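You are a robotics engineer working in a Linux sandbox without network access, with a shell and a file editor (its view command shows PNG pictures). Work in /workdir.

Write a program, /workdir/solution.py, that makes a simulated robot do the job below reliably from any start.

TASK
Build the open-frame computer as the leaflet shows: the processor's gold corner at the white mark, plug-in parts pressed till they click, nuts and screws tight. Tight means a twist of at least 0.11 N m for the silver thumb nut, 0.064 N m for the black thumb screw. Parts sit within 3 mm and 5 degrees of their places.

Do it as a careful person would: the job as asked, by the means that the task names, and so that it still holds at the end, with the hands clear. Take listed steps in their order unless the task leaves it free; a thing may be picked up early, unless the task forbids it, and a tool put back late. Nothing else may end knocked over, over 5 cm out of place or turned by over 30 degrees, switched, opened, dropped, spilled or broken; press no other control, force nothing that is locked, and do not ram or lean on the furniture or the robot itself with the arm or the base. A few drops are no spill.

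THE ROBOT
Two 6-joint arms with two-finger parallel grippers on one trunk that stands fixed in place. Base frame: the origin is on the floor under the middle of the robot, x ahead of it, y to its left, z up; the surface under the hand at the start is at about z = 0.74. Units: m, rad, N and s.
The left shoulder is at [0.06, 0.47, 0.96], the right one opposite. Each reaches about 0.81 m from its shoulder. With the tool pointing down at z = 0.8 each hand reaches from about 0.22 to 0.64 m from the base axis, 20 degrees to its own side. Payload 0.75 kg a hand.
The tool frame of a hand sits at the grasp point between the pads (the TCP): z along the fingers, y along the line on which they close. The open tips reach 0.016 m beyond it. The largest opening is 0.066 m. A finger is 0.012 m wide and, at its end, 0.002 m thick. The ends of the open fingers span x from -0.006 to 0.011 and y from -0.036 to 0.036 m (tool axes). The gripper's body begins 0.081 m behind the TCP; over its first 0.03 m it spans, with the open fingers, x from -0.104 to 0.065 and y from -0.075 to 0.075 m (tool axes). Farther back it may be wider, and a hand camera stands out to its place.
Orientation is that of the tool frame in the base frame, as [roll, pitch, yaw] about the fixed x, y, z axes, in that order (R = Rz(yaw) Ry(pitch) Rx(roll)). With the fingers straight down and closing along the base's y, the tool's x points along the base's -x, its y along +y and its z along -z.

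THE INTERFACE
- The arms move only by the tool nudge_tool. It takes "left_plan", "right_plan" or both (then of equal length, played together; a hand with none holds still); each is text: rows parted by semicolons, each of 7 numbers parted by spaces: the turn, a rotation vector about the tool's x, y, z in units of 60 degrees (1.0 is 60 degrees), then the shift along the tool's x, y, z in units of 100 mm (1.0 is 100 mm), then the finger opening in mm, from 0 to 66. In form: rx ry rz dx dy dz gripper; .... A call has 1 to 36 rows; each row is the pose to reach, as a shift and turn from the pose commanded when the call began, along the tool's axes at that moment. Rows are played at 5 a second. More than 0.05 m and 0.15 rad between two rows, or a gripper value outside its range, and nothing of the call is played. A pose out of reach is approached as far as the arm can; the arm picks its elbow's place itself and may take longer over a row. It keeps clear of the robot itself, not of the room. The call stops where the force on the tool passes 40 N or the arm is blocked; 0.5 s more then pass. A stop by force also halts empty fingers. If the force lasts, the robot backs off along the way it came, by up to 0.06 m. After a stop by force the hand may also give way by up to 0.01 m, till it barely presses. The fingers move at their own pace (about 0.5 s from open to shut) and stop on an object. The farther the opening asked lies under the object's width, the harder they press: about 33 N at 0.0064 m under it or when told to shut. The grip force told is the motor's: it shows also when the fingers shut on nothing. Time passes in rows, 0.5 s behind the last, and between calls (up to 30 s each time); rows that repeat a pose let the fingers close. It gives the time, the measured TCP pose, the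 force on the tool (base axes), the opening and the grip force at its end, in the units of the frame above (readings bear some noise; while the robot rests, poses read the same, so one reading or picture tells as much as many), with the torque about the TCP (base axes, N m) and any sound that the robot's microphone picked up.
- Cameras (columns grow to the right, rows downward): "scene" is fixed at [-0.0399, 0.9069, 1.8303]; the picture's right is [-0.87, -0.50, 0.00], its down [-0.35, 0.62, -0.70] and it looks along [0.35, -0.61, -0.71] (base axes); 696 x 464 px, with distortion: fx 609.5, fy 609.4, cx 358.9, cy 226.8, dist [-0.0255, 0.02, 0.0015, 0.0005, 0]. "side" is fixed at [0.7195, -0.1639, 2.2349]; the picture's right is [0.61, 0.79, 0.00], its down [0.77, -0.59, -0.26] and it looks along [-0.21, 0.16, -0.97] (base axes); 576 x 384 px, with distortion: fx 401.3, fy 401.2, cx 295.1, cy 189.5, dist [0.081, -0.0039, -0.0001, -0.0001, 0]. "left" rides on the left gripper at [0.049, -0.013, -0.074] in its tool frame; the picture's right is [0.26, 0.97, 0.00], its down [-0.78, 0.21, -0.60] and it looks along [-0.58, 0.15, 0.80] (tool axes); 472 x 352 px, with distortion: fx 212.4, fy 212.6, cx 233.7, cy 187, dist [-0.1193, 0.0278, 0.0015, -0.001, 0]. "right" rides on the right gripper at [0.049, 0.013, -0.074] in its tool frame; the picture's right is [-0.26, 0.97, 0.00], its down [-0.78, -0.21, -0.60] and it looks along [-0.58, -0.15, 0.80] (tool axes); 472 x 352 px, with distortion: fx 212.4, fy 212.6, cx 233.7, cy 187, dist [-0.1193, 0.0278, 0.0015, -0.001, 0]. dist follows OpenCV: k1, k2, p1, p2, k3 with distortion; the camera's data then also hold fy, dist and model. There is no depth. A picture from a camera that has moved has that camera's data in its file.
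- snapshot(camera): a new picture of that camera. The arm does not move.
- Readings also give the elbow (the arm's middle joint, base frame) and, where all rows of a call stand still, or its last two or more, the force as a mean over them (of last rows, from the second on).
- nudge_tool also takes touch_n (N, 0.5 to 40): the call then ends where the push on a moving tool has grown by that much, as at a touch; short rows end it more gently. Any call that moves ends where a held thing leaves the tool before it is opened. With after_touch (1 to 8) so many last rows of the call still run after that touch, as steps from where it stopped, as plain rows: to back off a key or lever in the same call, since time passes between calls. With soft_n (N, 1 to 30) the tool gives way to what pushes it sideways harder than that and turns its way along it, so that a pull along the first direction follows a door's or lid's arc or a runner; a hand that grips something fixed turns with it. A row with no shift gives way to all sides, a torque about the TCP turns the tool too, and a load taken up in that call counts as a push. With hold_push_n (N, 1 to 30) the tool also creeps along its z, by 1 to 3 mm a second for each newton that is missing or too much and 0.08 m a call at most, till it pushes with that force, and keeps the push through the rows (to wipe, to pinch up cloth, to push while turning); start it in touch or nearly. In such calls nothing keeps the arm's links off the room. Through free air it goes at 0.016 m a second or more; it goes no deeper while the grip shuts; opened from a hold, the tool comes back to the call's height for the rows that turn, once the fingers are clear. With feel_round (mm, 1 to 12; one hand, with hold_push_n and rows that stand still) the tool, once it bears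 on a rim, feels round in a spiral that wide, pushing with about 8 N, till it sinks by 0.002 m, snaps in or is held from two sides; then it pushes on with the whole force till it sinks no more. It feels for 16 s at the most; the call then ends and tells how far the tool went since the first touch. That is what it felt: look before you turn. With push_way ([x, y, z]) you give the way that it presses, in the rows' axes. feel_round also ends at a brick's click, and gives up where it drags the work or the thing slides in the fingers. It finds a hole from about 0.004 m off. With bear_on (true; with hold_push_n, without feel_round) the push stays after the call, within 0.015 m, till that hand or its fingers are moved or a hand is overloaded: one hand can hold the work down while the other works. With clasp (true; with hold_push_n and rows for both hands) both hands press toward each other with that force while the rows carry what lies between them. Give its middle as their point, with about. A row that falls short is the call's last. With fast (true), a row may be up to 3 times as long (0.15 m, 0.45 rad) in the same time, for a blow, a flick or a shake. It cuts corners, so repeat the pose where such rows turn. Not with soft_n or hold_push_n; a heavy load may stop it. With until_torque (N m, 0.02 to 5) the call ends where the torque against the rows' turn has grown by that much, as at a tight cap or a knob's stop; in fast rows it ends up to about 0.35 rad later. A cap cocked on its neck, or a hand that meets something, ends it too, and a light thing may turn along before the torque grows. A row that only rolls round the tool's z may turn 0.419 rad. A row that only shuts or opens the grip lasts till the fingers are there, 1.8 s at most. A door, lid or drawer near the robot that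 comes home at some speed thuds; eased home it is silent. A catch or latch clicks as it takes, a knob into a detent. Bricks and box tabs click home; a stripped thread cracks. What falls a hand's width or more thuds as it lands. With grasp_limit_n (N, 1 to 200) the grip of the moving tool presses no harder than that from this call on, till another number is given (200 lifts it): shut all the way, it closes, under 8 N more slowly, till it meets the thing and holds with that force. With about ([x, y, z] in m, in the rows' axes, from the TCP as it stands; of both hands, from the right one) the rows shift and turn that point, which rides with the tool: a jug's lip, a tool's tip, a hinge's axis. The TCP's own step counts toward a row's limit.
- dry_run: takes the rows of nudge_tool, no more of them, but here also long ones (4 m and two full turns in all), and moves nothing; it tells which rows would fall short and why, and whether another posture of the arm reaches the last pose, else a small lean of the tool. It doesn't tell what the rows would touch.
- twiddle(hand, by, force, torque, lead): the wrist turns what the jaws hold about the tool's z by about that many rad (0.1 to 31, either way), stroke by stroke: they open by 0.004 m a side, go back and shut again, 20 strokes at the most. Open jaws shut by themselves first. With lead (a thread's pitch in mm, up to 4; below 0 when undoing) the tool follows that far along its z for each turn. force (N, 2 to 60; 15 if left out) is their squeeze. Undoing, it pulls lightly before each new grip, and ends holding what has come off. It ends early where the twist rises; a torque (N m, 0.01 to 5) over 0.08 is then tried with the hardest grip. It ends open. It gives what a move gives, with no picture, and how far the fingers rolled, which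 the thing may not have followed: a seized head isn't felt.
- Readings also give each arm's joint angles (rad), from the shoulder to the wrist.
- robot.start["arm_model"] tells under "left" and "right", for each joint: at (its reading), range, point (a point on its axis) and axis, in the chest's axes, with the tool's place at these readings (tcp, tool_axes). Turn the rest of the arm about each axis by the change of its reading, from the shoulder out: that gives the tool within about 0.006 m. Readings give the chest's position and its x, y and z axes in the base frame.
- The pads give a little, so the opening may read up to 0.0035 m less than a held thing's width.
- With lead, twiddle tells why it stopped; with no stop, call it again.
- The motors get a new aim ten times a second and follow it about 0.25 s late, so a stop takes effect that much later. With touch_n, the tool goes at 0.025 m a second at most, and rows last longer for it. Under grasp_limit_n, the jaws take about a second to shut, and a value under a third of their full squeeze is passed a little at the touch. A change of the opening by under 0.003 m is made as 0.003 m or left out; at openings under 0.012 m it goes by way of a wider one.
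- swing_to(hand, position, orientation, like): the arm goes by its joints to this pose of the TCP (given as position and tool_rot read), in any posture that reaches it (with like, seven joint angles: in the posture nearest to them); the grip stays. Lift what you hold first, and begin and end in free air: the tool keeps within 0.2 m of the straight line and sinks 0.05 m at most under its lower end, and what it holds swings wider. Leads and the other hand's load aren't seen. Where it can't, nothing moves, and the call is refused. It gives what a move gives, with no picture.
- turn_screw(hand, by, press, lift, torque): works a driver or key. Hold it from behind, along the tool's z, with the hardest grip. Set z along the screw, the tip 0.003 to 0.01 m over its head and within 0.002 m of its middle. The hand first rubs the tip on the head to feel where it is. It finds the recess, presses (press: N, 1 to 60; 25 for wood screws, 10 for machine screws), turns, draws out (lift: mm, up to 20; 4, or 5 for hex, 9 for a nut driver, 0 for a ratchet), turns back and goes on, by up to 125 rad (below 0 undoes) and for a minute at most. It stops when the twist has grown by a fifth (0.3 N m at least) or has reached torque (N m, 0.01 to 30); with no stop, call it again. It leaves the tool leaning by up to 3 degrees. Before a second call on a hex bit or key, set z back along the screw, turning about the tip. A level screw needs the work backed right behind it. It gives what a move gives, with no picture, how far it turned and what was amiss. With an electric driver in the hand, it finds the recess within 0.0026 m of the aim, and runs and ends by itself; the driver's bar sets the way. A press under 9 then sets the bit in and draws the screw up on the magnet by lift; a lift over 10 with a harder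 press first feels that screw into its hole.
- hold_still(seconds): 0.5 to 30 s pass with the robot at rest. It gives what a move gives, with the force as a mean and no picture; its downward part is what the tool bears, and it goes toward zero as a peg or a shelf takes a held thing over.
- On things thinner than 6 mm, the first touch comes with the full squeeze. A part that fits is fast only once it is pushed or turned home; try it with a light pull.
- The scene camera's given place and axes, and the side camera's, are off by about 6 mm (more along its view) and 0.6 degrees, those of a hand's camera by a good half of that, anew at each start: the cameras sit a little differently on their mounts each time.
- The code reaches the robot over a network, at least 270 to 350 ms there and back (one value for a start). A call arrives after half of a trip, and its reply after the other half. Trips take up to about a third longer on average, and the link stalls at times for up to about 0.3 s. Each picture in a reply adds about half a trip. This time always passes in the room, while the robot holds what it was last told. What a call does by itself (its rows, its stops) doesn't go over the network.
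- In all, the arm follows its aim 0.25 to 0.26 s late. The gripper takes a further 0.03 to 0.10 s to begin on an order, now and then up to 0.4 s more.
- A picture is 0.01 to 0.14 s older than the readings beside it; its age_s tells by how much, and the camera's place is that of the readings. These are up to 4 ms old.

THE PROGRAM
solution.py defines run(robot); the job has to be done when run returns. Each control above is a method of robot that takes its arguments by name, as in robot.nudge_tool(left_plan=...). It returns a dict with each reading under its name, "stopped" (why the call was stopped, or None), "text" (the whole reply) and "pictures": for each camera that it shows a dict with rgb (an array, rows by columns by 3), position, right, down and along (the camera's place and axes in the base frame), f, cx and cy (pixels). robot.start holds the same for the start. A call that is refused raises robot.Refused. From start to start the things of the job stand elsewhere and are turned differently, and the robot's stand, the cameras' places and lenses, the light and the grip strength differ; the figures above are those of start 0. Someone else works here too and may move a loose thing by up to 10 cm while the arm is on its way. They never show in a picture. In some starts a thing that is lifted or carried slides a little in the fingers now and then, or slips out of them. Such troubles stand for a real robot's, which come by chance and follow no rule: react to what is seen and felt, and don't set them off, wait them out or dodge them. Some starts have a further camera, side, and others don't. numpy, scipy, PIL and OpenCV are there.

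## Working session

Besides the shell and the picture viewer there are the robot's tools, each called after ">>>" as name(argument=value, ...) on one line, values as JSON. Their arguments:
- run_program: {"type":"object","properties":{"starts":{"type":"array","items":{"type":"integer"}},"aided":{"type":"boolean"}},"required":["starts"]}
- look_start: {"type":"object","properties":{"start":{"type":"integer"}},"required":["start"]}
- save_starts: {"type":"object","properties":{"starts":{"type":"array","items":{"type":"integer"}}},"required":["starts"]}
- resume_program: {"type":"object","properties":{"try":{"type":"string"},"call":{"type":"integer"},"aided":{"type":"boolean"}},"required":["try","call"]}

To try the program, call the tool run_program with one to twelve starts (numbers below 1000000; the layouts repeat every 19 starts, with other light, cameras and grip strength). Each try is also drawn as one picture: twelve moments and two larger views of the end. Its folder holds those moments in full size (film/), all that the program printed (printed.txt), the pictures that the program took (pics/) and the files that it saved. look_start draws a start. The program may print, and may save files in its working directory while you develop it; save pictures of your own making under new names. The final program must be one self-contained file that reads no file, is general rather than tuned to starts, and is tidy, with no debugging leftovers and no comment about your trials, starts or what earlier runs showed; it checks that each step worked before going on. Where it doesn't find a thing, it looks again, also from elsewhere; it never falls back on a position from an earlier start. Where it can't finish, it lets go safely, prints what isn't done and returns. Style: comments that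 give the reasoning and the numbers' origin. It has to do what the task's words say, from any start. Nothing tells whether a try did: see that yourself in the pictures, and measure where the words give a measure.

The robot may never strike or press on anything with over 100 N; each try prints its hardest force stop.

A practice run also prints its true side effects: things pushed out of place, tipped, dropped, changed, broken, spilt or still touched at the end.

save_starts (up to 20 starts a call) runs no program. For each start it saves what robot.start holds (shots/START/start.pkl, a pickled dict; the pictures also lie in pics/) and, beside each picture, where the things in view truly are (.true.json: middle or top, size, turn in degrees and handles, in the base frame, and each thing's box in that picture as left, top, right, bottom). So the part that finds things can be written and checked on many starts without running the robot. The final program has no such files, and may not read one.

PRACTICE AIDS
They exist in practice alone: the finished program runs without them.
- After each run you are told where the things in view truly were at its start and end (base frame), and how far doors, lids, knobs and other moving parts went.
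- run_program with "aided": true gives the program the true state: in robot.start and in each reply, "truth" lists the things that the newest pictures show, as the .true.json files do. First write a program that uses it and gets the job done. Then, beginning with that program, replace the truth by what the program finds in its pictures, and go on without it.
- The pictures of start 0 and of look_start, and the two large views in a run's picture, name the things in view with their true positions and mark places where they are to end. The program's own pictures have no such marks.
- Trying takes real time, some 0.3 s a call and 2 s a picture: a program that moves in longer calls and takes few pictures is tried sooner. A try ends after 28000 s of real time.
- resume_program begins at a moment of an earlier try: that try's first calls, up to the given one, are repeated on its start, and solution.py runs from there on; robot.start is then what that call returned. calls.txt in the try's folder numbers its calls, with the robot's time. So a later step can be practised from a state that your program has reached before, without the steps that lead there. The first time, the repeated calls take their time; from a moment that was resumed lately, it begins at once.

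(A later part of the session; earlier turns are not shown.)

>>> run_program(starts=[251,253,272,273,274,275,276,277,278,279,280,281], aided=false)

```text
start 251: the program ran to its end; ended at 2710 s after 1092 calls; force stops 0; side effects: rig screw0 is still touched; picture: runs/038_start251/film.png
truly, at the start (base frame, m): processor middle [0.297, 0.375, 0.756], turned -90.0 degrees; red socket frame middle [0.362, -0.255, 0.757], turned -90.0 degrees; cooler fan middle [0.422, 0.37, 0.792], turned -90.0 degrees; silver thumb nut middle [0.267, -0.209, 0.753], turned -107.0 degrees; silver thumb nut middle [0.253, -0.286, 0.748], turned -5.0 degrees; gold heat shield middle [0.357, 0.375, 0.752], turned -90.0 degrees; memory module middle [0.362, 0.28, 0.765], turned -90.0 degrees; memory module middle [0.362, 0.232, 0.765], turned -90.0 degrees; tower cooler middle [0.554, 0.398, 0.781], turned -105.0 degrees; sound card middle [0.439, -0.328, 0.8], turned -90.0 degrees; graphics card middle [0.594, -0.293, 0.763], turned -134.0 degrees; black thumb screw middle [0.222, -0.322, 0.747], turned 136.0 degrees; black thumb screw middle [0.248, -0.4, 0.747], turned 149.0 degrees; purple system disk middle [0.512, 0.245, 0.796], turned -90.0 degrees; open computer frame middle [0.407, 0.01, 0.801], turned -90.0 degrees; memory holder middle [0.412, 0.32, 0.754], turned -90.0 degrees
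truly, at the end (base frame, m): processor middle [0.353, -0.009, 0.763], turned -90.0 degrees; red socket frame middle [0.353, -0.01, 0.768], turned -91.0 degrees; cooler fan middle [0.317, -0.009, 0.845], turned -91.0 degrees; silver thumb nut middle [0.352, -0.053, 0.777], turned -108.0 degrees; silver thumb nut middle [0.353, 0.035, 0.779], turned 133.0 degrees; gold heat shield middle [0.406, -0.009, 0.768], turned -90.0 degrees; memory module middle [0.358, 0.083, 0.78], turned 90.0 degrees; memory module middle [0.358, 0.11, 0.779], turned -90.0 degrees; tower cooler middle [0.338, -0.009, 0.828], turned -91.0 degrees; sound card middle [0.513, -0.068, 0.812], turned -90.0 degrees; graphics card middle [0.458, -0.039, 0.812], turned -90.0 degrees; black thumb screw middle [0.222, -0.322, 0.747], turned 133.0 degrees; black thumb screw middle [0.248, -0.4, 0.747], turned 149.0 degrees; purple system disk middle [0.511, 0.246, 0.796], turned -90.0 degrees; card holder middle [0.412, -0.3, 0.761], turned -90.0 degrees; open computer frame middle [0.405, 0.013, 0.801], turned -90.0 degrees
nut 2: the nut does not get tight; trying again
cooler: the cooler does not sit in its place; trying again
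CUT OFF by the practice wall clock, job not finished

start 253: the program ran to its end; ended at 2778 s after 1030 calls; force stops 0; side effects: none; picture: runs/038_start253/film.png
truly, at the start (base frame, m): processor middle [0.297, 0.375, 0.756], turned -90.0 degrees; red socket frame middle [0.362, -0.255, 0.757], turned -90.0 degrees; cooler fan middle [0.602, 0.378, 0.786], turned -129.0 degrees; silver thumb nut middle [0.27, -0.186, 0.753], turned 32.0 degrees; silver thumb nut middle [0.311, -0.266, 0.753], turned -96.0 degrees; gold heat shield middle [0.357, 0.375, 0.752], turned -90.0 degrees; memory module middle [0.362, 0.28, 0.765], turned -90.0 degrees; memory module middle [0.362, 0.232, 0.765], turned -90.0 degrees; tower cooler middle [0.512, 0.37, 0.807], turned -90.0 degrees; sound card middle [0.439, -0.328, 0.8], turned -90.0 degrees; graphics card middle [0.558, -0.295, 0.765], turned 168.0 degrees; black thumb screw middle [0.305, -0.298, 0.753], turned 13.0 degrees; black thumb screw middle [0.273, -0.342, 0.753], turned 166.0 degrees; purple system disk middle [0.512, 0.245, 0.796], turned -90.0 degrees; open computer frame middle [0.407, 0.01, 0.801], turned -90.0 degrees; card holder middle [0.412, -0.3, 0.761], turned -90.0 degrees
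truly, at the end (base frame, m): processor middle [0.345, -0.026, 0.763], turned -89.0 degrees; red socket frame middle [0.346, -0.027, 0.767], turned -89.0 degrees; cooler fan middle [0.311, -0.027, 0.844], turned 91.0 degrees; silver thumb nut middle [0.345, 0.018, 0.777], turned 106.0 degrees; silver thumb nut middle [0.346, -0.07, 0.777], turned 3.0 degrees; gold heat shield middle [0.398, -0.025, 0.768], turned 91.0 degrees; memory module middle [0.349, 0.066, 0.78], turned 91.0 degrees; memory module middle [0.349, 0.093, 0.779], turned 91.0 degrees; tower cooler middle [0.331, -0.027, 0.827], turned -89.0 degrees; sound card middle [0.507, -0.082, 0.812], turned -89.0 degrees; graphics card middle [0.451, -0.054, 0.812], turned -89.0 degrees; black thumb screw middle [0.445, -0.142, 0.868], turned -168.0 degrees; black thumb screw middle [0.508, -0.141, 0.868], turned -79.0 degrees; purple system disk middle [0.458, 0.142, 0.8], turned -89.0 degrees; memory holder middle [0.411, 0.321, 0.754], turned -90.0 degrees; card holder middle [0.412, -0.3, 0.761], turned -90.0 degrees
nut 1: stopped in row 3 (right hand): the held thing left the tool; the commanded pose is now the measured one; trying again
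sound card: something is in the way of the hand; trying again
screw 2: stopped in row 6 (right hand): the held thing left the tool; the commanded pose is now the measured one; trying again
screw 2: stopped in row 5 (right hand): the held thing left the tool; the commanded pose is now the measured one; trying again
The computer is built.

start 272: the program ran to its end; ended at 2753 s after 1055 calls; force stops 0; side effects: rig screw0 is still touched; picture: runs/038_start272/film.png
truly, at the start (base frame, m): processor middle [0.297, 0.375, 0.756], turned -90.0 degrees; red socket frame middle [0.362, -0.255, 0.757], turned -90.0 degrees; cooler fan middle [0.602, 0.378, 0.786], turned -129.0 degrees; silver thumb nut middle [0.27, -0.186, 0.753], turned 32.0 degrees; silver thumb nut middle [0.311, -0.266, 0.753], turned -96.0 degrees; gold heat shield middle [0.357, 0.375, 0.752], turned -90.0 degrees; memory module middle [0.362, 0.28, 0.765], turned -90.0 degrees; memory module middle [0.362, 0.232, 0.765], turned -90.0 degrees; tower cooler middle [0.512, 0.37, 0.807], turned -90.0 degrees; sound card middle [0.439, -0.328, 0.8], turned -90.0 degrees; graphics card middle [0.558, -0.295, 0.765], turned 168.0 degrees; black thumb screw middle [0.305, -0.298, 0.753], turned 13.0 degrees; black thumb screw middle [0.273, -0.342, 0.753], turned 166.0 degrees; purple system disk middle [0.512, 0.245, 0.796], turned -90.0 degrees; open computer frame middle [0.407, 0.01, 0.801], turned -90.0 degrees; memory holder middle [0.412, 0.32, 0.754], turned -90.0 degrees
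truly, at the end (base frame, m): processor middle [0.354, -0.012, 0.763], turned -90.0 degrees; red socket frame middle [0.355, -0.012, 0.767], turned -90.0 degrees; cooler fan middle [0.319, -0.012, 0.844], turned -90.0 degrees; silver thumb nut middle [0.354, 0.032, 0.777], turned 106.0 degrees; silver thumb nut middle [0.354, -0.056, 0.777], turned -3.0 degrees; gold heat shield middle [0.407, -0.012, 0.768], turned 90.0 degrees; memory module middle [0.359, 0.079, 0.78], turned -90.0 degrees; memory module middle [0.359, 0.106, 0.779], turned -90.0 degrees; tower cooler middle [0.34, -0.012, 0.827], turned -90.0 degrees; sound card middle [0.515, -0.071, 0.812], turned -90.0 degrees; graphics card middle [0.46, -0.042, 0.812], turned -90.0 degrees; black thumb screw middle [0.515, -0.13, 0.868], turned -102.0 degrees; black thumb screw middle [0.452, -0.129, 0.868], turned -138.0 degrees; purple system disk middle [0.511, 0.247, 0.796], turned -91.0 degrees; open computer frame middle [0.406, 0.01, 0.801], turned -90.0 degrees; card holder middle [0.412, -0.3, 0.761], turned -90.0 degrees
sound card: the sound card does not go in; trying again
screw 2: stopped in row 2 (right hand): the held thing left the tool; the commanded pose is now the measured one; trying again
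screw 2: something is in the way of the hand; trying again
CUT OFF by the practice wall clock, job not finished

start 273: the program ran to its end; ended at 2641 s after 1020 calls; force stops 0; side effects: none; picture: runs/038_start273/film.png
truly, at the start (base frame, m): processor middle [0.279, 0.37, 0.756], turned -86.0 degrees; red socket frame middle [0.362, -0.255, 0.757], turned -90.0 degrees; cooler fan middle [0.404, 0.373, 0.792], turned -86.0 degrees; silver thumb nut middle [0.292, -0.215, 0.753], turned -90.0 degrees; silver thumb nut middle [0.251, -0.272, 0.749], turned -92.0 degrees; gold heat shield middle [0.339, 0.374, 0.752], turned -86.0 degrees; memory module middle [0.35, 0.279, 0.765], turned -86.0 degrees; memory module middle [0.353, 0.231, 0.765], turned -86.0 degrees; tower cooler middle [0.58, 0.405, 0.78], turned -147.0 degrees; sound card middle [0.44, -0.328, 0.8], turned -90.0 degrees; graphics card middle [0.563, -0.226, 0.789], turned 43.0 degrees; black thumb screw middle [0.27, -0.312, 0.753], turned 58.0 degrees; black thumb screw middle [0.264, -0.398, 0.753], turned 3.0 degrees; purple system disk middle [0.502, 0.254, 0.796], turned -86.0 degrees; open computer frame middle [0.407, 0.01, 0.801], turned -90.0 degrees; memory holder middle [0.397, 0.322, 0.754], turned -86.0 degrees
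truly, at the end (base frame, m): processor middle [0.354, -0.013, 0.763], turned -90.0 degrees; red socket frame middle [0.354, -0.014, 0.767], turned -91.0 degrees; cooler fan middle [0.319, -0.013, 0.844], turned -90.0 degrees; silver thumb nut middle [0.354, -0.057, 0.777], turned -100.0 degrees; silver thumb nut middle [0.354, 0.031, 0.777], turned 98.0 degrees; gold heat shield middle [0.407, -0.013, 0.768], turned 91.0 degrees; memory module middle [0.359, 0.079, 0.779], turned -90.0 degrees; memory module middle [0.359, 0.105, 0.78], turned -90.0 degrees; tower cooler middle [0.34, -0.013, 0.827], turned -90.0 degrees; sound card middle [0.515, -0.071, 0.812], turned -90.0 degrees; graphics card middle [0.46, -0.042, 0.812], turned -90.0 degrees; black thumb screw middle [0.515, -0.13, 0.868], turned -76.0 degrees; black thumb screw middle [0.452, -0.13, 0.868], turned -93.0 degrees; purple system disk middle [0.469, 0.153, 0.8], turned 90.0 degrees; memory holder middle [0.396, 0.325, 0.754], turned -87.0 degrees; card holder middle [0.412, -0.3, 0.761], turned -90.0 degrees
disk: the disk does not go in; trying again
The computer is built.

start 274: the program ran to its end; ended at 3030 s after 1094 calls; force stops 0; side effects: none; picture: runs/038_start274/film.png
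truly, at the start (base frame, m): processor middle [0.297, 0.375, 0.756], turned -90.0 degrees; red socket frame middle [0.362, -0.255, 0.757], turned -90.0 degrees; cooler fan middle [0.597, 0.358, 0.786], turned 72.0 degrees; silver thumb nut middle [0.25, -0.241, 0.749], turned -92.0 degrees; silver thumb nut middle [0.278, -0.295, 0.753], turned -95.0 degrees; gold heat shield middle [0.357, 0.375, 0.752], turned -90.0 degrees; memory module middle [0.362, 0.28, 0.765], turned -90.0 degrees; memory module middle [0.362, 0.232, 0.765], turned -90.0 degrees; tower cooler middle [0.512, 0.37, 0.807], turned -90.0 degrees; sound card middle [0.439, -0.328, 0.8], turned -90.0 degrees; graphics card middle [0.594, -0.317, 0.762], turned -72.0 degrees; black thumb screw middle [0.26, -0.341, 0.753], turned 43.0 degrees; black thumb screw middle [0.262, -0.408, 0.753], turned -50.0 degrees; purple system disk middle [0.512, 0.245, 0.796], turned -90.0 degrees; card holder middle [0.412, -0.3, 0.761], turned -90.0 degrees; open computer frame middle [0.407, 0.01, 0.801], turned -90.0 degrees
truly, at the end (base frame, m): processor middle [0.354, -0.013, 0.763], turned -90.0 degrees; red socket frame middle [0.354, -0.013, 0.767], turned -90.0 degrees; cooler fan middle [0.319, -0.013, 0.844], turned -90.0 degrees; silver thumb nut middle [0.354, 0.031, 0.777], turned 32.0 degrees; silver thumb nut middle [0.354, -0.057, 0.777], turned 118.0 degrees; gold heat shield middle [0.407, -0.013, 0.768], turned 90.0 degrees; memory module middle [0.359, 0.079, 0.779], turned -90.0 degrees; memory module middle [0.359, 0.105, 0.779], turned -90.0 degrees; tower cooler middle [0.339, -0.013, 0.827], turned -90.0 degrees; sound card middle [0.514, -0.071, 0.812], turned -91.0 degrees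; graphics card middle [0.46, -0.042, 0.812], turned -90.0 degrees; black thumb screw middle [0.515, -0.13, 0.872], turned 53.0 degrees; black thumb screw middle [0.452, -0.13, 0.868], turned -79.0 degrees; purple system disk middle [0.511, 0.246, 0.796], turned -90.0 degrees; card holder middle [0.42, -0.303, 0.761], turned -92.0 degrees; open computer frame middle [0.406, 0.01, 0.801], turned -90.0 degrees
screw 2: the screw does not sit in its place; trying again
screw 2: the fingers do not hold the part; trying again
screw 2: the fingers do not hold the part; trying again
CUT OFF by the practice wall clock, job not finished

start 275: the program ran to its end; ended at 2674 s after 1007 calls; force stops 0; side effects: rig screw0 is still touched; picture: runs/038_start275/film.png
truly, at the start (base frame, m): processor middle [0.295, 0.385, 0.756], turned -91.0 degrees; red socket frame middle [0.362, -0.255, 0.757], turned -90.0 degrees; cooler fan middle [0.42, 0.377, 0.792], turned -91.0 degrees; silver thumb nut middle [0.243, -0.197, 0.749], turned -87.0 degrees; silver thumb nut middle [0.294, -0.281, 0.753], turned 134.0 degrees; gold heat shield middle [0.355, 0.384, 0.752], turned -91.0 degrees; memory module middle [0.358, 0.289, 0.765], turned -91.0 degrees; memory module middle [0.357, 0.241, 0.765], turned -91.0 degrees; tower cooler middle [0.6, 0.349, 0.78], turned -24.0 degrees; sound card middle [0.439, -0.328, 0.8], turned -90.0 degrees; graphics card middle [0.572, -0.27, 0.764], turned 19.0 degrees; black thumb screw middle [0.269, -0.331, 0.753], turned 61.0 degrees; black thumb screw middle [0.328, -0.4, 0.753], turned 13.0 degrees; purple system disk middle [0.508, 0.251, 0.796], turned -91.0 degrees; open computer frame middle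 [0.407, 0.01, 0.801], turned -90.0 degrees; memory holder middle [0.409, 0.328, 0.754], turned -91.0 degrees
truly, at the end (base frame, m): processor middle [0.353, -0.013, 0.763], turned -90.0 degrees; red socket frame middle [0.353, -0.014, 0.767], turned -90.0 degrees; cooler fan middle [0.319, -0.013, 0.844], turned -90.0 degrees; silver thumb nut middle [0.354, -0.057, 0.777], turned -42.0 degrees; gold heat shield middle [0.407, -0.013, 0.768], turned -90.0 degrees; memory module middle [0.359, 0.078, 0.779], turned -90.0 degrees; memory module middle [0.359, 0.106, 0.78], turned 90.0 degrees; tower cooler middle [0.339, -0.013, 0.827], turned -90.0 degrees; sound card middle [0.514, -0.072, 0.812], turned -90.0 degrees; graphics card middle [0.459, -0.043, 0.812], turned -90.0 degrees; black thumb screw middle [0.514, -0.131, 0.868], turned 7.0 degrees; black thumb screw middle [0.451, -0.131, 0.868], turned -60.0 degrees; purple system disk middle [0.507, 0.251, 0.796], turned -91.0 degrees; open computer frame middle [0.406, 0.009, 0.801], turned -90.0 degrees; computer leaflet middle [0.817, -0.244, 0.873], turned -93.0 degrees; card holder middle [0.346, -0.379, 0.761], turned -101.0 degrees
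sound card: something is in the way of the hand; trying again
graphics card: stopped in row 9 (right hand): the held thing left the tool; the commanded pose is now the measured one; trying again
graphics card: row 6 (row 6: joint 5 at its end (1 is at the shoulder); short by 0.017 m and 0.052 rad); trying again
CUT OFF by the practice wall clock, job not finished

start 276: the program ran to its end; ended at 2529 s after 954 calls; force stops 0; side effects: none; picture: runs/038_start276/film.png
truly, at the start (base frame, m): processor middle [0.297, 0.375, 0.756], turned -90.0 degrees; red socket frame middle [0.362, -0.255, 0.757], turned -90.0 degrees; cooler fan middle [0.6, 0.421, 0.786], turned 121.0 degrees; silver thumb nut middle [0.309, -0.215, 0.753], turned -172.0 degrees; silver thumb nut middle [0.25, -0.281, 0.749], turned -86.0 degrees; gold heat shield middle [0.357, 0.375, 0.752], turned -90.0 degrees; memory module middle [0.362, 0.28, 0.765], turned -90.0 degrees; memory module middle [0.362, 0.232, 0.765], turned -90.0 degrees; tower cooler middle [0.512, 0.37, 0.807], turned -90.0 degrees; sound card middle [0.439, -0.328, 0.8], turned -90.0 degrees; graphics card middle [0.517, -0.299, 0.8], turned -90.0 degrees; black thumb screw middle [0.297, -0.33, 0.759], turned -90.0 degrees; black thumb screw middle [0.27, -0.363, 0.753], turned 65.0 degrees; purple system disk middle [0.512, 0.245, 0.796], turned -90.0 degrees; card holder middle [0.412, -0.3, 0.761], turned -90.0 degrees; open computer frame middle [0.407, 0.01, 0.801], turned -90.0 degrees
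truly, at the end (base frame, m): processor middle [0.354, -0.013, 0.763], turned -90.0 degrees; red socket frame middle [0.354, -0.014, 0.767], turned 90.0 degrees; cooler fan middle [0.319, -0.012, 0.844], turned -90.0 degrees; silver thumb nut middle [0.355, -0.057, 0.777], turned -144.0 degrees; silver thumb nut middle [0.355, 0.031, 0.777], turned 46.0 degrees; gold heat shield middle [0.408, -0.013, 0.768], turned 90.0 degrees; memory module middle [0.36, 0.079, 0.78], turned 90.0 degrees; memory module middle [0.36, 0.105, 0.779], turned -90.0 degrees; tower cooler middle [0.34, -0.013, 0.827], turned -90.0 degrees; sound card middle [0.515, -0.071, 0.812], turned -90.0 degrees; graphics card middle [0.46, -0.042, 0.812], turned -90.0 degrees; black thumb screw middle [0.453, -0.13, 0.868], turned 146.0 degrees; black thumb screw middle [0.516, -0.13, 0.868], turned -94.0 degrees; purple system disk middle [0.469, 0.153, 0.8], turned -90.0 degrees; memory holder middle [0.412, 0.321, 0.754], turned -90.0 degrees; card holder middle [0.412, -0.3, 0.761], turned -90.0 degrees
The computer is built.

start 277: the program ran to its end; ended at 2277 s after 939 calls; force stops 3, the hardest at 40 N; side effects: none; picture: runs/038_start277/film.png
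truly, at the start (base frame, m): processor middle [0.279, 0.394, 0.756], turned -94.0 degrees; red socket frame middle [0.362, -0.255, 0.757], turned -90.0 degrees; cooler fan middle [0.404, 0.38, 0.792], turned -94.0 degrees; silver thumb nut middle [0.272, -0.24, 0.753], turned 107.0 degrees; silver thumb nut middle [0.305, -0.277, 0.753], turned 140.0 degrees; gold heat shield middle [0.339, 0.39, 0.752], turned -94.0 degrees; memory module middle [0.338, 0.294, 0.765], turned -94.0 degrees; memory module middle [0.334, 0.247, 0.765], turned -94.0 degrees; tower cooler middle [0.584, 0.36, 0.778], turned -129.0 degrees; sound card middle [0.439, -0.328, 0.8], turned -90.0 degrees; graphics card middle [0.517, -0.299, 0.8], turned -90.0 degrees; black thumb screw middle [0.26, -0.387, 0.753], turned 69.0 degrees; purple system disk middle [0.485, 0.249, 0.796], turned -94.0 degrees; card holder middle [0.412, -0.3, 0.761], turned -90.0 degrees; open computer frame middle [0.407, 0.01, 0.801], turned -90.0 degrees; memory holder middle [0.39, 0.331, 0.754], turned -94.0 degrees
truly, at the end (base frame, m): processor middle [0.357, -0.014, 0.763], turned -89.0 degrees; red socket frame middle [0.357, -0.014, 0.767], turned -89.0 degrees; cooler fan middle [0.396, 0.36, 0.794], turned -90.0 degrees; silver thumb nut middle [0.358, -0.058, 0.777], turned 1.0 degrees; silver thumb nut middle [0.355, 0.03, 0.777], turned -130.0 degrees; gold heat shield middle [0.409, -0.013, 0.768], turned -89.0 degrees; memory module middle [0.359, 0.109, 0.769], turned 91.0 degrees; memory module middle [0.324, 0.222, 0.765], turned -90.0 degrees; tower cooler middle [0.581, 0.36, 0.778], turned -128.0 degrees; sound card middle [0.44, -0.328, 0.8], turned -90.0 degrees; graphics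 card middle [0.518, -0.299, 0.8], turned -90.0 degrees; black thumb screw middle [0.26, -0.387, 0.753], turned 75.0 degrees; purple system disk middle [0.475, 0.236, 0.796], turned -90.0 degrees; memory holder middle [0.375, 0.31, 0.754], turned -90.0 degrees; card holder middle [0.412, -0.3, 0.761], turned -90.0 degrees; green jack plug middle [0.517, 0.498, 0.747], turned -101.0 degrees
processor: stopped in row 4 (left hand): the held thing left the tool; the commanded pose is now the measured one; trying again
memory 1: the memory has gone down beside its place; trying again
memory 1: the memory has gone down beside its place; trying again
memory 1: the memory has gone down beside its place; trying again
memory 1: stopped in row 6 (left hand): the force on the tool passed its limit at 40 N (the readings are from after the stop); the commanded pose is now the measured one; trying again
memory 1: stopped in row 4 (left hand): the force on the tool passed its limit at 40 N (the readings are from after the stop); the commanded pose is now the measured one; trying again
memory 1: no way to take the memory to its place; trying again
memory 1: no way to take the memory to its place; trying again
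memory 1: no way to take the memory to its place; trying again
memory 1: no way to take the memory to its place; trying again
memory 1: no way to take the memory to its place; trying again
Not finished: the memory could not be fitted. Not fitted: memory 1, memory 2, cooler, fan, sound card, graphics card, screw 1, screw 2, disk.

start 278: the program ran to its end; ended at 2673 s after 992 calls; force stops 0; side effects: none; picture: runs/038_start278/film.png
truly, at the start (base frame, m): processor middle [0.29, 0.376, 0.756], turned -87.0 degrees; red socket frame middle [0.362, -0.255, 0.757], turned -90.0 degrees; cooler fan middle [0.415, 0.376, 0.792], turned -87.0 degrees; silver thumb nut middle [0.304, -0.227, 0.753], turned -179.0 degrees; silver thumb nut middle [0.274, -0.273, 0.753], turned 25.0 degrees; gold heat shield middle [0.35, 0.378, 0.752], turned -87.0 degrees; memory module middle [0.36, 0.284, 0.765], turned -87.0 degrees; memory module middle [0.362, 0.236, 0.765], turned -87.0 degrees; tower cooler middle [0.579, 0.386, 0.78], turned -156.0 degrees; sound card middle [0.439, -0.328, 0.8], turned -90.0 degrees; graphics card middle [0.56, -0.239, 0.786], turned 27.0 degrees; black thumb screw middle [0.297, -0.33, 0.759], turned -90.0 degrees; black thumb screw middle [0.271, -0.359, 0.753], turned 60.0 degrees; purple system disk middle [0.511, 0.256, 0.796], turned -87.0 degrees; open computer frame middle [0.407, 0.01, 0.801], turned -90.0 degrees; card holder middle [0.412, -0.3, 0.761], turned -90.0 degrees
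truly, at the end (base frame, m): processor middle [0.353, -0.015, 0.763], turned -91.0 degrees; red socket frame middle [0.353, -0.015, 0.767], turned -91.0 degrees; cooler fan middle [0.319, -0.014, 0.844], turned -91.0 degrees; silver thumb nut middle [0.353, -0.059, 0.777], turned 48.0 degrees; silver thumb nut middle [0.354, 0.029, 0.777], turned 67.0 degrees; gold heat shield middle [0.406, -0.015, 0.768], turned -91.0 degrees; memory module middle [0.36, 0.078, 0.78], turned 89.0 degrees; memory module middle [0.36, 0.104, 0.779], turned 89.0 degrees; tower cooler middle [0.339, -0.015, 0.827], turned -91.0 degrees; sound card middle [0.512, -0.076, 0.812], turned -92.0 degrees; graphics card middle [0.458, -0.046, 0.812], turned -91.0 degrees; black thumb screw middle [0.449, -0.133, 0.868], turned 159.0 degrees; black thumb screw middle [0.271, -0.359, 0.753], turned 60.0 degrees; purple system disk middle [0.511, 0.256, 0.796], turned -87.0 degrees; card holder middle [0.412, -0.3, 0.761], turned -90.0 degrees; blue jack plug middle [0.517, -0.573, 0.747], turned 94.0 degrees
cooler: the cooler is not where it was; trying again
graphics card: the graphics card does not go in; trying again
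CUT OFF by the practice wall clock, job not finished

start 279: the program ran to its end; ended at 2812 s after 1026 calls; force stops 0; side effects: none; picture: runs/038_start279/film.png
truly, at the start (base frame, m): processor middle [0.285, 0.389, 0.756], turned -87.0 degrees; red socket frame middle [0.362, -0.255, 0.757], turned -90.0 degrees; cooler fan middle [0.41, 0.391, 0.792], turned -87.0 degrees; silver thumb nut middle [0.292, -0.215, 0.753], turned -90.0 degrees; silver thumb nut middle [0.247, -0.255, 0.747], turned -137.0 degrees; gold heat shield middle [0.345, 0.392, 0.752], turned -87.0 degrees; memory module middle [0.355, 0.297, 0.765], turned -87.0 degrees; memory module middle [0.358, 0.249, 0.765], turned -87.0 degrees; tower cooler middle [0.593, 0.4, 0.776], turned 88.0 degrees; sound card middle [0.439, -0.328, 0.8], turned -90.0 degrees; graphics card middle [0.591, -0.262, 0.762], turned 87.0 degrees; black thumb screw middle [0.263, -0.304, 0.753], turned 63.0 degrees; black thumb screw middle [0.345, -0.397, 0.753], turned 46.0 degrees; purple system disk middle [0.507, 0.271, 0.796], turned -87.0 degrees; card holder middle [0.412, -0.3, 0.761], turned -90.0 degrees; open computer frame middle [0.407, 0.01, 0.801], turned -90.0 degrees
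truly, at the end (base frame, m): processor middle [0.354, -0.012, 0.763], turned -90.0 degrees; red socket frame middle [0.354, -0.013, 0.767], turned -90.0 degrees; cooler fan middle [0.319, -0.012, 0.844], turned -90.0 degrees; silver thumb nut middle [0.354, -0.056, 0.777], turned -81.0 degrees; silver thumb nut middle [0.354, 0.032, 0.777], turned 10.0 degrees; gold heat shield middle [0.407, -0.012, 0.768], turned -90.0 degrees; memory module middle [0.359, 0.079, 0.779], turned -90.0 degrees; memory module middle [0.359, 0.106, 0.779], turned -90.0 degrees; tower cooler middle [0.339, -0.012, 0.827], turned -90.0 degrees; sound card middle [0.514, -0.071, 0.812], turned -91.0 degrees; graphics card middle [0.46, -0.042, 0.812], turned -90.0 degrees; black thumb screw middle [0.515, -0.129, 0.868], turned 69.0 degrees; black thumb screw middle [0.452, -0.129, 0.868], turned -79.0 degrees; purple system disk middle [0.507, 0.272, 0.796], turned -87.0 degrees; open computer frame middle [0.406, 0.01, 0.801], turned -90.0 degrees; card holder middle [0.41, -0.301, 0.761], turned -90.0 degrees
cooler: the cooler is not where it was; trying again
sound card: stopped in row 6 (right hand): the held thing left the tool; the commanded pose is now the measured one; trying again
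CUT OFF by the practice wall clock, job not finished

start 280: the program ran to its end; ended at 2709 s after 1031 calls; force stops 0; side effects: none; picture: runs/038_start280/film.png
truly, at the start (base frame, m): processor middle [0.294, 0.448, 0.756], turned -98.0 degrees; red socket frame middle [0.362, -0.205, 0.757], turned -90.0 degrees; cooler fan middle [0.417, 0.426, 0.792], turned -98.0 degrees; silver thumb nut middle [0.278, -0.19, 0.753], turned 103.0 degrees; silver thumb nut middle [0.264, -0.242, 0.753], turned -77.0 degrees; gold heat shield middle [0.354, 0.44, 0.752], turned -98.0 degrees; memory module middle [0.345, 0.345, 0.765], turned -98.0 degrees; memory module middle [0.338, 0.298, 0.765], turned -98.0 degrees; tower cooler middle [0.55, 0.446, 0.78], turned -106.0 degrees; sound card middle [0.439, -0.278, 0.8], turned -90.0 degrees; graphics card middle [0.579, -0.249, 0.781], turned 77.0 degrees; black thumb screw middle [0.297, -0.28, 0.759], turned -90.0 degrees; black thumb screw middle [0.278, -0.32, 0.753], turned -22.0 degrees; purple system disk middle [0.489, 0.289, 0.796], turned -98.0 degrees; open computer frame middle [0.407, 0.06, 0.801], turned -90.0 degrees; card holder middle [0.412, -0.25, 0.761], turned -90.0 degrees
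truly, at the end (base frame, m): processor middle [0.355, 0.038, 0.763], turned -90.0 degrees; red socket frame middle [0.356, 0.038, 0.767], turned 90.0 degrees; cooler fan middle [0.32, 0.038, 0.844], turned -90.0 degrees; silver thumb nut middle [0.355, 0.082, 0.777], turned -102.0 degrees; silver thumb nut middle [0.356, -0.006, 0.777], turned 41.0 degrees; gold heat shield middle [0.408, 0.039, 0.768], turned 90.0 degrees; memory module middle [0.359, 0.13, 0.779], turned -89.0 degrees; memory module middle [0.359, 0.157, 0.779], turned -89.0 degrees; tower cooler middle [0.34, 0.038, 0.827], turned -89.0 degrees; sound card middle [0.516, -0.019, 0.812], turned -90.0 degrees; graphics card middle [0.461, 0.01, 0.812], turned -89.0 degrees; black thumb screw middle [0.517, -0.077, 0.869], turned -162.0 degrees; black thumb screw middle [0.454, -0.078, 0.868], turned 145.0 degrees; purple system disk middle [0.488, 0.29, 0.796], turned -98.0 degrees; open computer frame middle [0.407, 0.061, 0.801], turned -89.0 degrees; card holder middle [0.412, -0.248, 0.761], turned -89.0 degrees
sound card: something is in the way of the hand; trying again
graphics card: something is in the way of the hand; trying again
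graphics card: stopped in row 5 (right hand): the held thing left the tool; the commanded pose is now the measured one; trying again
CUT OFF by the practice wall clock, job not finished

start 281: the program ran to its end; ended at 2817 s after 1134 calls; force stops 1, the hardest at 40 N; side effects: none; picture: runs/038_start281/film.png
truly, at the start (base frame, m): processor middle [0.347, 0.425, 0.756], turned -90.0 degrees; red socket frame middle [0.412, -0.205, 0.757], turned -90.0 degrees; cooler fan middle [0.472, 0.42, 0.792], turned -90.0 degrees; silver thumb nut middle [0.304, -0.13, 0.747], turned 55.0 degrees; silver thumb nut middle [0.342, -0.215, 0.753], turned -90.0 degrees; gold heat shield middle [0.407, 0.425, 0.752], turned -90.0 degrees; memory module middle [0.412, 0.33, 0.765], turned -90.0 degrees; memory module middle [0.412, 0.282, 0.765], turned -90.0 degrees; tower cooler middle [0.642, 0.466, 0.78], turned -142.0 degrees; sound card middle [0.489, -0.278, 0.8], turned -90.0 degrees; graphics card middle [0.599, -0.247, 0.765], turned 168.0 degrees; black thumb screw middle [0.304, -0.25, 0.747], turned -90.0 degrees; black thumb screw middle [0.368, -0.358, 0.753], turned 129.0 degrees; purple system disk middle [0.562, 0.295, 0.796], turned -90.0 degrees; card holder middle [0.462, -0.25, 0.761], turned -90.0 degrees; open computer frame middle [0.457, 0.06, 0.801], turned -90.0 degrees
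truly, at the end (base frame, m): processor middle [0.4, 0.033, 0.763], turned -92.0 degrees; red socket frame middle [0.401, 0.033, 0.767], turned 88.0 degrees; cooler fan middle [0.365, 0.035, 0.844], turned -92.0 degrees; silver thumb nut middle [0.401, 0.076, 0.777], turned -60.0 degrees; gold heat shield middle [0.453, 0.031, 0.768], turned -92.0 degrees; memory module middle [0.408, 0.124, 0.779], turned -92.0 degrees; memory module middle [0.409, 0.151, 0.779], turned -92.0 degrees; tower cooler middle [0.386, 0.033, 0.827], turned -92.0 degrees; sound card middle [0.558, -0.031, 0.812], turned -92.0 degrees; graphics card middle [0.504, -0.001, 0.812], turned -92.0 degrees; black thumb screw middle [0.494, -0.088, 0.868], turned -86.0 degrees; black thumb screw middle [0.557, -0.09, 0.868], turned 35.0 degrees; purple system disk middle [0.562, 0.295, 0.796], turned -90.0 degrees; open computer frame middle [0.453, 0.053, 0.801], turned -92.0 degrees; card holder middle [0.462, -0.25, 0.761], turned -90.0 degrees; computer leaflet middle [0.863, -0.212, 0.873], turned -98.0 degrees
cooler: the cooler is not where it was; trying again
sound card: the sound card does not go in; trying again
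CUT OFF by the practice wall clock, job not finished
```

```bash
cd /workdir; cp dev/solution_038_clean.py solution.py; for d in runs/038_start*; do echo "$(basename $d): last: $(tail -1 $d/log.txt | cut -c1-70) | turns: $(grep -a 'TOOK \(nut\|screw\)' $d/log.txt | awk '{printf "%s ", $7}') | clicks $(grep -ac "heard.*\(snap\|click\)" $d/log.txt) pops $(grep -ac 'heard.*pop' $d/log.txt) thuds $(grep -ac 'heard.*thud' $d/log.txt) cracks $(grep -ac 'heard.*crack' $d/log.txt)"; done
```

```text
038_start251: last: 1092 2710 shut 2.8 3.8 6.7 | turns: 5.78 8.08  | clicks 6 pops 1 thuds 0 cracks 0
038_start253: last: 1028 2769 TOOK disk turns 0.0 aim [0. 0. 0.] 4853.7 | turns: 6.16 6.25 6.06 6.77  | clicks 7 pops 0 thuds 0 cracks 0
038_start272: last: 1055 2752 rolled 0.48 12.0 21.2 [0.03, -0.13, 0.19] [-4.8, -3.0, -0.2] | turns: 6.17 6.14 6.11  | clicks 6 pops 0 thuds 0 cracks 0
038_start273: last: 1018 2629 TOOK disk turns 0.0 aim [0. 0. 0.] 4749.12 | turns: 6.21 6.15 6.01 6.6  | clicks 8 pops 1 thuds 0 cracks 0
038_start274: last: 1093 3024 inspect screw 2 0.29 0.28 [ 515.42 -231.89  752.86] [ 0.5  - | turns: 6.1 6.14 6.49  | clicks 6 pops 0 thuds 0 cracks 0
038_start275: last: 1007 2674 rolled 5.79 12.5 24.1 [-0.09, -0.19, 0.11] [1.8, 1.7, 0.4] | turns: 6.25 6.1 6.04  | clicks 7 pops 1 thuds 0 cracks 0
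038_start276: last: 952 2519 TOOK disk turns 0.0 aim [0. 0. 0.] 4284.15 | turns: 6.23 6.09 6.14 6.29  | clicks 7 pops 0 thuds 0 cracks 0
038_start277: last: 932 2259 TROUBLE memory 1 no way to take the memory to its place | turns: 6.32 6.09  | clicks 1 pops 0 thuds 0 cracks 0
038_start278: last: 992 2672 settle [0.28 1.38 1.11] [ 0.05 -0.53  0.31] | turns: 6.1 6.13 6.15  | clicks 6 pops 0 thuds 0 cracks 0
038_start279: last: 1026 2812 off [-0.93 -0.89 -1.28] | turns: 6.07 6.1 6.06  | clicks 6 pops 0 thuds 0 cracks 0
038_start280: last: 1031 2709 off [ 1.14  0.75 -4.12] | turns: 6.14 6.13 6.1  | clicks 6 pops 0 thuds 1 cracks 0
038_start281: last: 1134 2817 rolled 1.25 6.0 0.4 [0.11, -0.04, -0.08] [-8.2, -6.6, -1.0] | turns: 6.12 6.11 5.87  | clicks 8 pops 2 thuds 0 cracks 0
```

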